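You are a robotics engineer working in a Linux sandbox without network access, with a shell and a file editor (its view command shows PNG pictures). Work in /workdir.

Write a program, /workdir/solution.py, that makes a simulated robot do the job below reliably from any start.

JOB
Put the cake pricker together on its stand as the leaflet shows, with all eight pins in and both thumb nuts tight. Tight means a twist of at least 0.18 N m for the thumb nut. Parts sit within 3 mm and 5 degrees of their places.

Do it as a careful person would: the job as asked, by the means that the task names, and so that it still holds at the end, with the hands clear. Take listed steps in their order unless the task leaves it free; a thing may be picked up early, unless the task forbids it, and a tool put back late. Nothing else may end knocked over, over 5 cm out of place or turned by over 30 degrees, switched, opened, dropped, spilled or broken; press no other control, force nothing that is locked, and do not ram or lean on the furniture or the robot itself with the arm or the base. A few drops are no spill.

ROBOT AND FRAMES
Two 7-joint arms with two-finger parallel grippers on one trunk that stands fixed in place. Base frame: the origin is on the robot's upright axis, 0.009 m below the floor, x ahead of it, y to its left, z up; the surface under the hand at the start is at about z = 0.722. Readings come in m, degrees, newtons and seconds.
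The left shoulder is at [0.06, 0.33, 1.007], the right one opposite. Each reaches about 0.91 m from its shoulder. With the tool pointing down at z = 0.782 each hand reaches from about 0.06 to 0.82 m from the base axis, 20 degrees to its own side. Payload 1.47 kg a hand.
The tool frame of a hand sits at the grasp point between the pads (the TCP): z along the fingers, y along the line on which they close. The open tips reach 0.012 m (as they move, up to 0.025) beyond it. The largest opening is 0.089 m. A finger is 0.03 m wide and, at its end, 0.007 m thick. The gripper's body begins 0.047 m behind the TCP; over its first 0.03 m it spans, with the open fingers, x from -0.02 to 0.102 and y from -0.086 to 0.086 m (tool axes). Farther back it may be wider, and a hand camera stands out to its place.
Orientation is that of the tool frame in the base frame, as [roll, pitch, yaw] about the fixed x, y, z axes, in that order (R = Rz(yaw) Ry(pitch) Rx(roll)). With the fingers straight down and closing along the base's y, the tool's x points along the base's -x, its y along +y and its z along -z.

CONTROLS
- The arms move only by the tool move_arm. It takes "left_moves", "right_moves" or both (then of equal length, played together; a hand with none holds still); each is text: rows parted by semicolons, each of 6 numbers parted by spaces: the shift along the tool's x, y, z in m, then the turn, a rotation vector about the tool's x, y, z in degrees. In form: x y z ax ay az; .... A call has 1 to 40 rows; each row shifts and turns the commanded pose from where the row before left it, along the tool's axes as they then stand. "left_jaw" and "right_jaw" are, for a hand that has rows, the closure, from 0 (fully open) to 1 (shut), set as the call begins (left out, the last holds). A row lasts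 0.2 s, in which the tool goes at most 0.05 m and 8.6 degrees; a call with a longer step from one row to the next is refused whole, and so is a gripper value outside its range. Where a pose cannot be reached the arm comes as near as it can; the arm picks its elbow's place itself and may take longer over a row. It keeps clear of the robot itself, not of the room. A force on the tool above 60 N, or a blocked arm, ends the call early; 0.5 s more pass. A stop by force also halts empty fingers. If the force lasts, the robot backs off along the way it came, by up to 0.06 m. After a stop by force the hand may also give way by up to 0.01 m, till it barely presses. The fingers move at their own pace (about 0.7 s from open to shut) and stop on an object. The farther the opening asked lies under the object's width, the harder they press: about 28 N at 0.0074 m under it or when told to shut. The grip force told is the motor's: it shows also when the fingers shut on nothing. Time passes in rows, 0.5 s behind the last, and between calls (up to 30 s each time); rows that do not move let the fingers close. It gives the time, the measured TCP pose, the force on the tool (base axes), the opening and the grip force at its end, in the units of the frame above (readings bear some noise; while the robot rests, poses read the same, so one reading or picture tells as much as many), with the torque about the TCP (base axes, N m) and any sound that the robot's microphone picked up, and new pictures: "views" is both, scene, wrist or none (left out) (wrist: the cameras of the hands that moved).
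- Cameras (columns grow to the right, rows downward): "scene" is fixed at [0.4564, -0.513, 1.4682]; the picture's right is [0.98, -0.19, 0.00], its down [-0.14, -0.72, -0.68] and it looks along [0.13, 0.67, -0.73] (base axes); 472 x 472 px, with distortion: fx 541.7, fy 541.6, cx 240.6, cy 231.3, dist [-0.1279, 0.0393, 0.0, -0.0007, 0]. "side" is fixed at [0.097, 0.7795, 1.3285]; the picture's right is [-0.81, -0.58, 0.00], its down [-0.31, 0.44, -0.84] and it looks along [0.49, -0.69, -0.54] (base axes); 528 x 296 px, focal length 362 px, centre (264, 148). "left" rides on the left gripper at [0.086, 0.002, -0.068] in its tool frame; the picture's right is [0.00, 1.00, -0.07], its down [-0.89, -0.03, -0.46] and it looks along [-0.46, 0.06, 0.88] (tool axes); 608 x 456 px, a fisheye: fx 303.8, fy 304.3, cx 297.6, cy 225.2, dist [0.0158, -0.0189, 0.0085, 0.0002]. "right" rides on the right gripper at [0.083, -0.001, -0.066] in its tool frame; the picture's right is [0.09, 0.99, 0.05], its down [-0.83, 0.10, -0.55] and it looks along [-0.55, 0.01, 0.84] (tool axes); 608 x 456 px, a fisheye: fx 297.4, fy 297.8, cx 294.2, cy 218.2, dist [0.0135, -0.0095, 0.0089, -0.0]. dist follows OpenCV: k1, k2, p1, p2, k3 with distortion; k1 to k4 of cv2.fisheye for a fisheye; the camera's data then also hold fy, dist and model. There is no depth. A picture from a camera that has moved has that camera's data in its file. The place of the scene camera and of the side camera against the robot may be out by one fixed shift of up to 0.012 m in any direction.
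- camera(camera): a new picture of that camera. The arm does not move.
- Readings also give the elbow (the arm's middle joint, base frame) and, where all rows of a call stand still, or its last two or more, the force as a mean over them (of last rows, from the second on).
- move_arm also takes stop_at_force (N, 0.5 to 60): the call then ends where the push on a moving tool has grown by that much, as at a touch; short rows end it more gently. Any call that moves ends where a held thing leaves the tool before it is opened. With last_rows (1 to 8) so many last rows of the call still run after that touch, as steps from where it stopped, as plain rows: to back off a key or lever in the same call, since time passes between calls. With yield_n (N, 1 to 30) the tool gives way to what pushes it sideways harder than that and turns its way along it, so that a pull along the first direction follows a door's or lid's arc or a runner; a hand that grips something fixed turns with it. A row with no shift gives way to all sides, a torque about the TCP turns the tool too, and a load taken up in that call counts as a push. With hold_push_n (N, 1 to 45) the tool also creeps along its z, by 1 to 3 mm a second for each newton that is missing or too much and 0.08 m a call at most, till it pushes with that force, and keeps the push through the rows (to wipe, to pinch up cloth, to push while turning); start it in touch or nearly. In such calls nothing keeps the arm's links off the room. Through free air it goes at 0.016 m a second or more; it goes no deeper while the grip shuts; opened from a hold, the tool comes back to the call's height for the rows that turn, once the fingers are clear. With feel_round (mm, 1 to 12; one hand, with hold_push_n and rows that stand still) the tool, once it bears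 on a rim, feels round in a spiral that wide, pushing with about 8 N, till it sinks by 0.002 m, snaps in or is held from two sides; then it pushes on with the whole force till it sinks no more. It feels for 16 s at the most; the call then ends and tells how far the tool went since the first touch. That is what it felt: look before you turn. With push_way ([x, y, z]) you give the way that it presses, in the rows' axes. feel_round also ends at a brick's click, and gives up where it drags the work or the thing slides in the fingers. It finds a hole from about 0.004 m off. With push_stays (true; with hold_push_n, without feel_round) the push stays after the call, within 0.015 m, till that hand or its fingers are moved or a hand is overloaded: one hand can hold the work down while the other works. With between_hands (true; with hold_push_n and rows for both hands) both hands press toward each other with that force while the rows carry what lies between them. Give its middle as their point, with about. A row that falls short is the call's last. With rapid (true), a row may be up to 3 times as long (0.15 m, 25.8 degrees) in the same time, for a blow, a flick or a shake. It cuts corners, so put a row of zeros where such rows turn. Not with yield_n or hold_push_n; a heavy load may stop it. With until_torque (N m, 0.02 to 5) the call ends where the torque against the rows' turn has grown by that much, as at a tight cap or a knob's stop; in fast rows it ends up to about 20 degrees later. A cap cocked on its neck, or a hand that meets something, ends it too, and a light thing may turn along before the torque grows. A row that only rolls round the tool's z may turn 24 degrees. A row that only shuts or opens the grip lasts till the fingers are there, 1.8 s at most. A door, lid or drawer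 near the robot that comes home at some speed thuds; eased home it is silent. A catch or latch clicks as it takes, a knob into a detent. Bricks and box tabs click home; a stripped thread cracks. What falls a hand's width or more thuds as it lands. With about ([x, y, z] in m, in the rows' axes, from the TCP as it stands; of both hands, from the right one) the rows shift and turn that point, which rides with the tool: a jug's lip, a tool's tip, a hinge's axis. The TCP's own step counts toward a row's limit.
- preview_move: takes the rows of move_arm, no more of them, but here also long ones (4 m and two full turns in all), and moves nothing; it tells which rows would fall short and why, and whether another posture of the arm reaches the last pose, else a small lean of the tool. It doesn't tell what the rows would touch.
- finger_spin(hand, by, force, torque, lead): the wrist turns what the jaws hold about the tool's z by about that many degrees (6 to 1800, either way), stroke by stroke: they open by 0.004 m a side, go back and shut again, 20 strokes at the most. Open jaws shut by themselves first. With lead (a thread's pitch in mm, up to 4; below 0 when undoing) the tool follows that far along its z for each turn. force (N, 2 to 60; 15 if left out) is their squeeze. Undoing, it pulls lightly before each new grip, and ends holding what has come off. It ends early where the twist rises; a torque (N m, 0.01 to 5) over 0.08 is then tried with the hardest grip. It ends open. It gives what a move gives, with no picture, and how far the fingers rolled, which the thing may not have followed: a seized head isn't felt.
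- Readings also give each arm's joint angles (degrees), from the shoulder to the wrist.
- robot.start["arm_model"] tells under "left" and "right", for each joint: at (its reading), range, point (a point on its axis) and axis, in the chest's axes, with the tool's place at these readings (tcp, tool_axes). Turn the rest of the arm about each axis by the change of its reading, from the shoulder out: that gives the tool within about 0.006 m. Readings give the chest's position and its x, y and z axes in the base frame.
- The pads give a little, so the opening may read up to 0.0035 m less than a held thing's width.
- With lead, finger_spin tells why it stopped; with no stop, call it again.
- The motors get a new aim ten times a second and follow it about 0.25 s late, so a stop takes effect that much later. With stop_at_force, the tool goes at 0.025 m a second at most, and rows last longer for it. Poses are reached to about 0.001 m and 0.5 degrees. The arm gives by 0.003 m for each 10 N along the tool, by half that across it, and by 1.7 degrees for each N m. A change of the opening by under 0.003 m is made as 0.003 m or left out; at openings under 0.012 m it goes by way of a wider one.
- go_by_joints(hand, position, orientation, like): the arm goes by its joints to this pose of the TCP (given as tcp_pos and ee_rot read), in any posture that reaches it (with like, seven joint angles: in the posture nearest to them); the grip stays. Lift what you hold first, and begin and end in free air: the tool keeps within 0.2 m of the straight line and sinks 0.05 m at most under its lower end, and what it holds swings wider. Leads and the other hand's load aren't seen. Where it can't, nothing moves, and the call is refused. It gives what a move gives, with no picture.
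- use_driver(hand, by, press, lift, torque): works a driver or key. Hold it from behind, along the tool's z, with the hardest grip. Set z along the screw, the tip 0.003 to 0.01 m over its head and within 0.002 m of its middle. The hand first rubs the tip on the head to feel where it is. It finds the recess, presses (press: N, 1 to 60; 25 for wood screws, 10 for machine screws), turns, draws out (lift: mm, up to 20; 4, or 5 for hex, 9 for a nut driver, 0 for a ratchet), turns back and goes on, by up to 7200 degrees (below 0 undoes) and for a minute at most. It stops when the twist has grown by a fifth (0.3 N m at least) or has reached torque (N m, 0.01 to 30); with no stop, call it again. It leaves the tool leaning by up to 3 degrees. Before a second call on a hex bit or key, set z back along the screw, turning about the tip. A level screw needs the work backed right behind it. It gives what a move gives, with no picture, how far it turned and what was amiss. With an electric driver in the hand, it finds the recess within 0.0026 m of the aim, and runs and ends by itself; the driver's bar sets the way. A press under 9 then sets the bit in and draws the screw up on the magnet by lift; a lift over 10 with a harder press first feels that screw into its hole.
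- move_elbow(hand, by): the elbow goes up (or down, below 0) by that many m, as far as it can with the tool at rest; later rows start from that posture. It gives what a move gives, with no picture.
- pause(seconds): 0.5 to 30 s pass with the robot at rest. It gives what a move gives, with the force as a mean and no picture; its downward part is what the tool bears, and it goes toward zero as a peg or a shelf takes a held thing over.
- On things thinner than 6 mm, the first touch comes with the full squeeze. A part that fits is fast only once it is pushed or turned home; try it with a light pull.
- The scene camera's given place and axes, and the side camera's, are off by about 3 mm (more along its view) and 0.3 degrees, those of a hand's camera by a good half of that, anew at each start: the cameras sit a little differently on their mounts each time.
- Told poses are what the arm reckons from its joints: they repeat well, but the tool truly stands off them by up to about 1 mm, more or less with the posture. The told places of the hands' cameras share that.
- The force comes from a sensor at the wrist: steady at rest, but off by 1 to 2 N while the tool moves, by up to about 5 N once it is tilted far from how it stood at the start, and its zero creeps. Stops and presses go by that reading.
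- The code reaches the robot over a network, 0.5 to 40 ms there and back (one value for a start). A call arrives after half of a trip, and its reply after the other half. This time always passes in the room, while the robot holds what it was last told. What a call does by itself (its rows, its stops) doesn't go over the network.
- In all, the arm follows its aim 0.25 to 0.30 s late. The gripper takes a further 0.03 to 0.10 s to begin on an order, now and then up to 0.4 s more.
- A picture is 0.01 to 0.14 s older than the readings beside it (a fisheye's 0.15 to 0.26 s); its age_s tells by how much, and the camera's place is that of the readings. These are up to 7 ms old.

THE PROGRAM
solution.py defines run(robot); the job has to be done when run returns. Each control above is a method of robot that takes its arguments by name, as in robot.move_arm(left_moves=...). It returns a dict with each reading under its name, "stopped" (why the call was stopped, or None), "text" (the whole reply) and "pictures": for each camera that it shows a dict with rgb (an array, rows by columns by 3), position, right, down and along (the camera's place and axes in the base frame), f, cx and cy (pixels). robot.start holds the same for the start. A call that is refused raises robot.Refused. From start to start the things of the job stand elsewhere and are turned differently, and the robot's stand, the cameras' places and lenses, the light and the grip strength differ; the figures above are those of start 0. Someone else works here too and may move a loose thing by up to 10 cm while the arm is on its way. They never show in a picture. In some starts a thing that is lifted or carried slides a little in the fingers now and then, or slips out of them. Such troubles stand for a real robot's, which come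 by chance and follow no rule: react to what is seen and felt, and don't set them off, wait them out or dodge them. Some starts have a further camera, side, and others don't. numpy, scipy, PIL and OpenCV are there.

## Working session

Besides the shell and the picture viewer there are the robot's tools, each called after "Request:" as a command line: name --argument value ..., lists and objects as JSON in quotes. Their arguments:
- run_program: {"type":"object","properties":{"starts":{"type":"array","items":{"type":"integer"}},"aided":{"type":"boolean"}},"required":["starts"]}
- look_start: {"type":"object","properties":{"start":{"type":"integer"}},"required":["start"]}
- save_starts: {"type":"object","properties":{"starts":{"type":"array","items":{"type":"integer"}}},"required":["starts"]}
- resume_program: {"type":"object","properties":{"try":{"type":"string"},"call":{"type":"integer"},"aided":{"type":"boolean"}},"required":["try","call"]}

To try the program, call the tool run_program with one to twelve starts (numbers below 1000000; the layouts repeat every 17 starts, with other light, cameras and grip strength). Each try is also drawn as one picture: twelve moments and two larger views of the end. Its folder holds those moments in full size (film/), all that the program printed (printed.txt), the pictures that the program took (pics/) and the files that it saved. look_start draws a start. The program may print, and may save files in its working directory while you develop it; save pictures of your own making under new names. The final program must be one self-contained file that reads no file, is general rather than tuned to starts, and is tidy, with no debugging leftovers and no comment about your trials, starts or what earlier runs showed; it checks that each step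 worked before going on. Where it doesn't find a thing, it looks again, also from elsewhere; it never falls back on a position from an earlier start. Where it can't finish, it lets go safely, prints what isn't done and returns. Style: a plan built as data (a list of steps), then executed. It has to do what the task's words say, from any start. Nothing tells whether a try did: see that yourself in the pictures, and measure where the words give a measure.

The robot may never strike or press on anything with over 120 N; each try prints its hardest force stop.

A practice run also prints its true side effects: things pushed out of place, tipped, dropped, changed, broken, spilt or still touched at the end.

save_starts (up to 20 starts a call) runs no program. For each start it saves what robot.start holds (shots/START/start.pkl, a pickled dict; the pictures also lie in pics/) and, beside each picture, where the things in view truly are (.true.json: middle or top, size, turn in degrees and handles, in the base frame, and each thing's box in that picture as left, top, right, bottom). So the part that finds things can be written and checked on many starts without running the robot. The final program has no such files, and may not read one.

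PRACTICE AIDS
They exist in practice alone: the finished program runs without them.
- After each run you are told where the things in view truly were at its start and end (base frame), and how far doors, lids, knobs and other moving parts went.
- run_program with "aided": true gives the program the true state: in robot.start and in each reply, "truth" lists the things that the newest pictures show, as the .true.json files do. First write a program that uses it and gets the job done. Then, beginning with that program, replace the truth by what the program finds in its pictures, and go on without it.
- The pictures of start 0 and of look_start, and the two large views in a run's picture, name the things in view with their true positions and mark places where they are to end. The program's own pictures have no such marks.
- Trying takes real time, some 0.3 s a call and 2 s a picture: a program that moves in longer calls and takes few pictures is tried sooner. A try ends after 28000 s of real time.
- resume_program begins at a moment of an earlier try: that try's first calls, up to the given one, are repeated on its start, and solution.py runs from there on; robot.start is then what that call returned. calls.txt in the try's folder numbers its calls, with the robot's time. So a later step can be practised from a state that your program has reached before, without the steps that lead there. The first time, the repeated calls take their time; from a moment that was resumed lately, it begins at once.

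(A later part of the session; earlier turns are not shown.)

View /tmp/m.png

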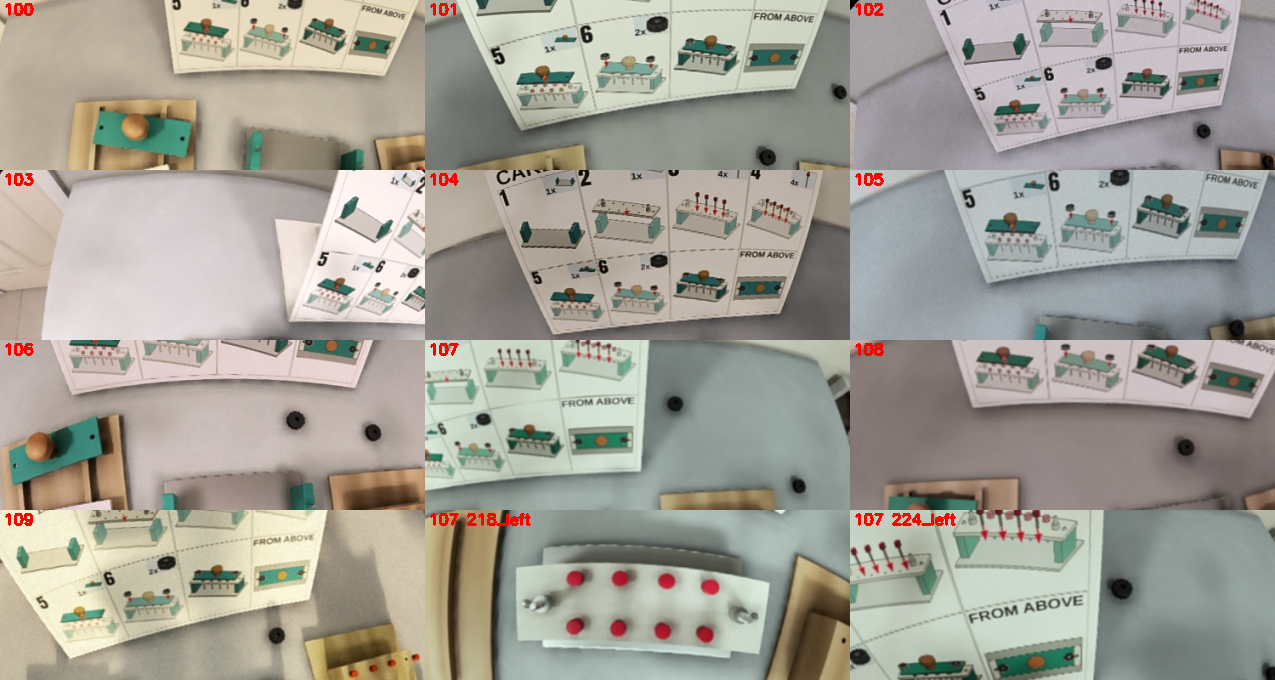

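```bash
cd /workdir; cmp solution.py runs/055_start109/solution.py && echo same; sed -n 1,24p solution.py; grep -n "#" solution.py | grep -v -- "----" | cut -c1-150; grep -n "print(" solution.py; cat runs/055_*/printed.txt | grep -c "left the tool"; grep -l "left the tool" runs/055_*/printed.txt | wc -l
```

```text
same
"""Assemble the cake pricker on its stand: plate, eight pins, cover and two thumb nuts.

The parts are found with the hand cameras by fitting their known proportions to the pictures.
The job is a list of steps (see make_plan); each step is checked before the next begins.
"""
import itertools
from collections import namedtuple
from contextlib import contextmanager, suppress
from copy import copy
from functools import cache, cached_property, partial

import cv2
import numpy as np
from scipy import ndimage
from scipy.spatial import KDTree
from scipy.spatial.transform import Rotation

MM = 0.001
AHEAD = np.array([1.0, 0.0, 0.0])
UP = np.array([0.0, 0.0, 1.0])
FLAT = np.array([1.0, 1.0, 0.0])


class Setback(Exception):
152:# Figures are nominal millimetres; the true width and height scales are measured in each run.
190:# Heights of the upper faces of the mounted parts above the top of the stand.
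194:# Room taken up, from the top of the stand: by its foot, plate, cheeks and studs; by a pin; by the cover; by a nut.
320:    # The colour maps are positive where a pixel has that colour.
1072:# Rounds of looks over the table: for each hand, places of the TCP (x, y) and leans.
1077:# The stand and the flat parts that are stacked on it, with the heights of their origins above its top.
1342:# How a flat part is handled: the width gripped, the room left round it, where on it and from which
1343:# headings it may be gripped, and how far it slides down its guides.
1350:# How a round part is handled: its outside, the width gripped, how far above its underside the fingers end, their
1351:# opening beforehand, the turns of the hand worth trying when it stands and when it lies, and the tilts it rests at.
1358:# Twists in N m: at which a nut bears on the cover, from which it is surely tight, and which is aimed at.
1360:# The turns of the wrist in tightening, after each of which the twist is read.
1363:# A way to take a round part; the fingers may be shifted toward the heading where room is short.
1899:        print(f"Thumb nut {number + 1} took a twist of {twist:.2f} N m.")
1949:        print(f"Could not {title}: {trouble}.")
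1971:            print("Not done: " + "; ".join(step.title for step in plan[number:]) + ".")
1973:    print("The cake pricker is put together.")
8
5
```

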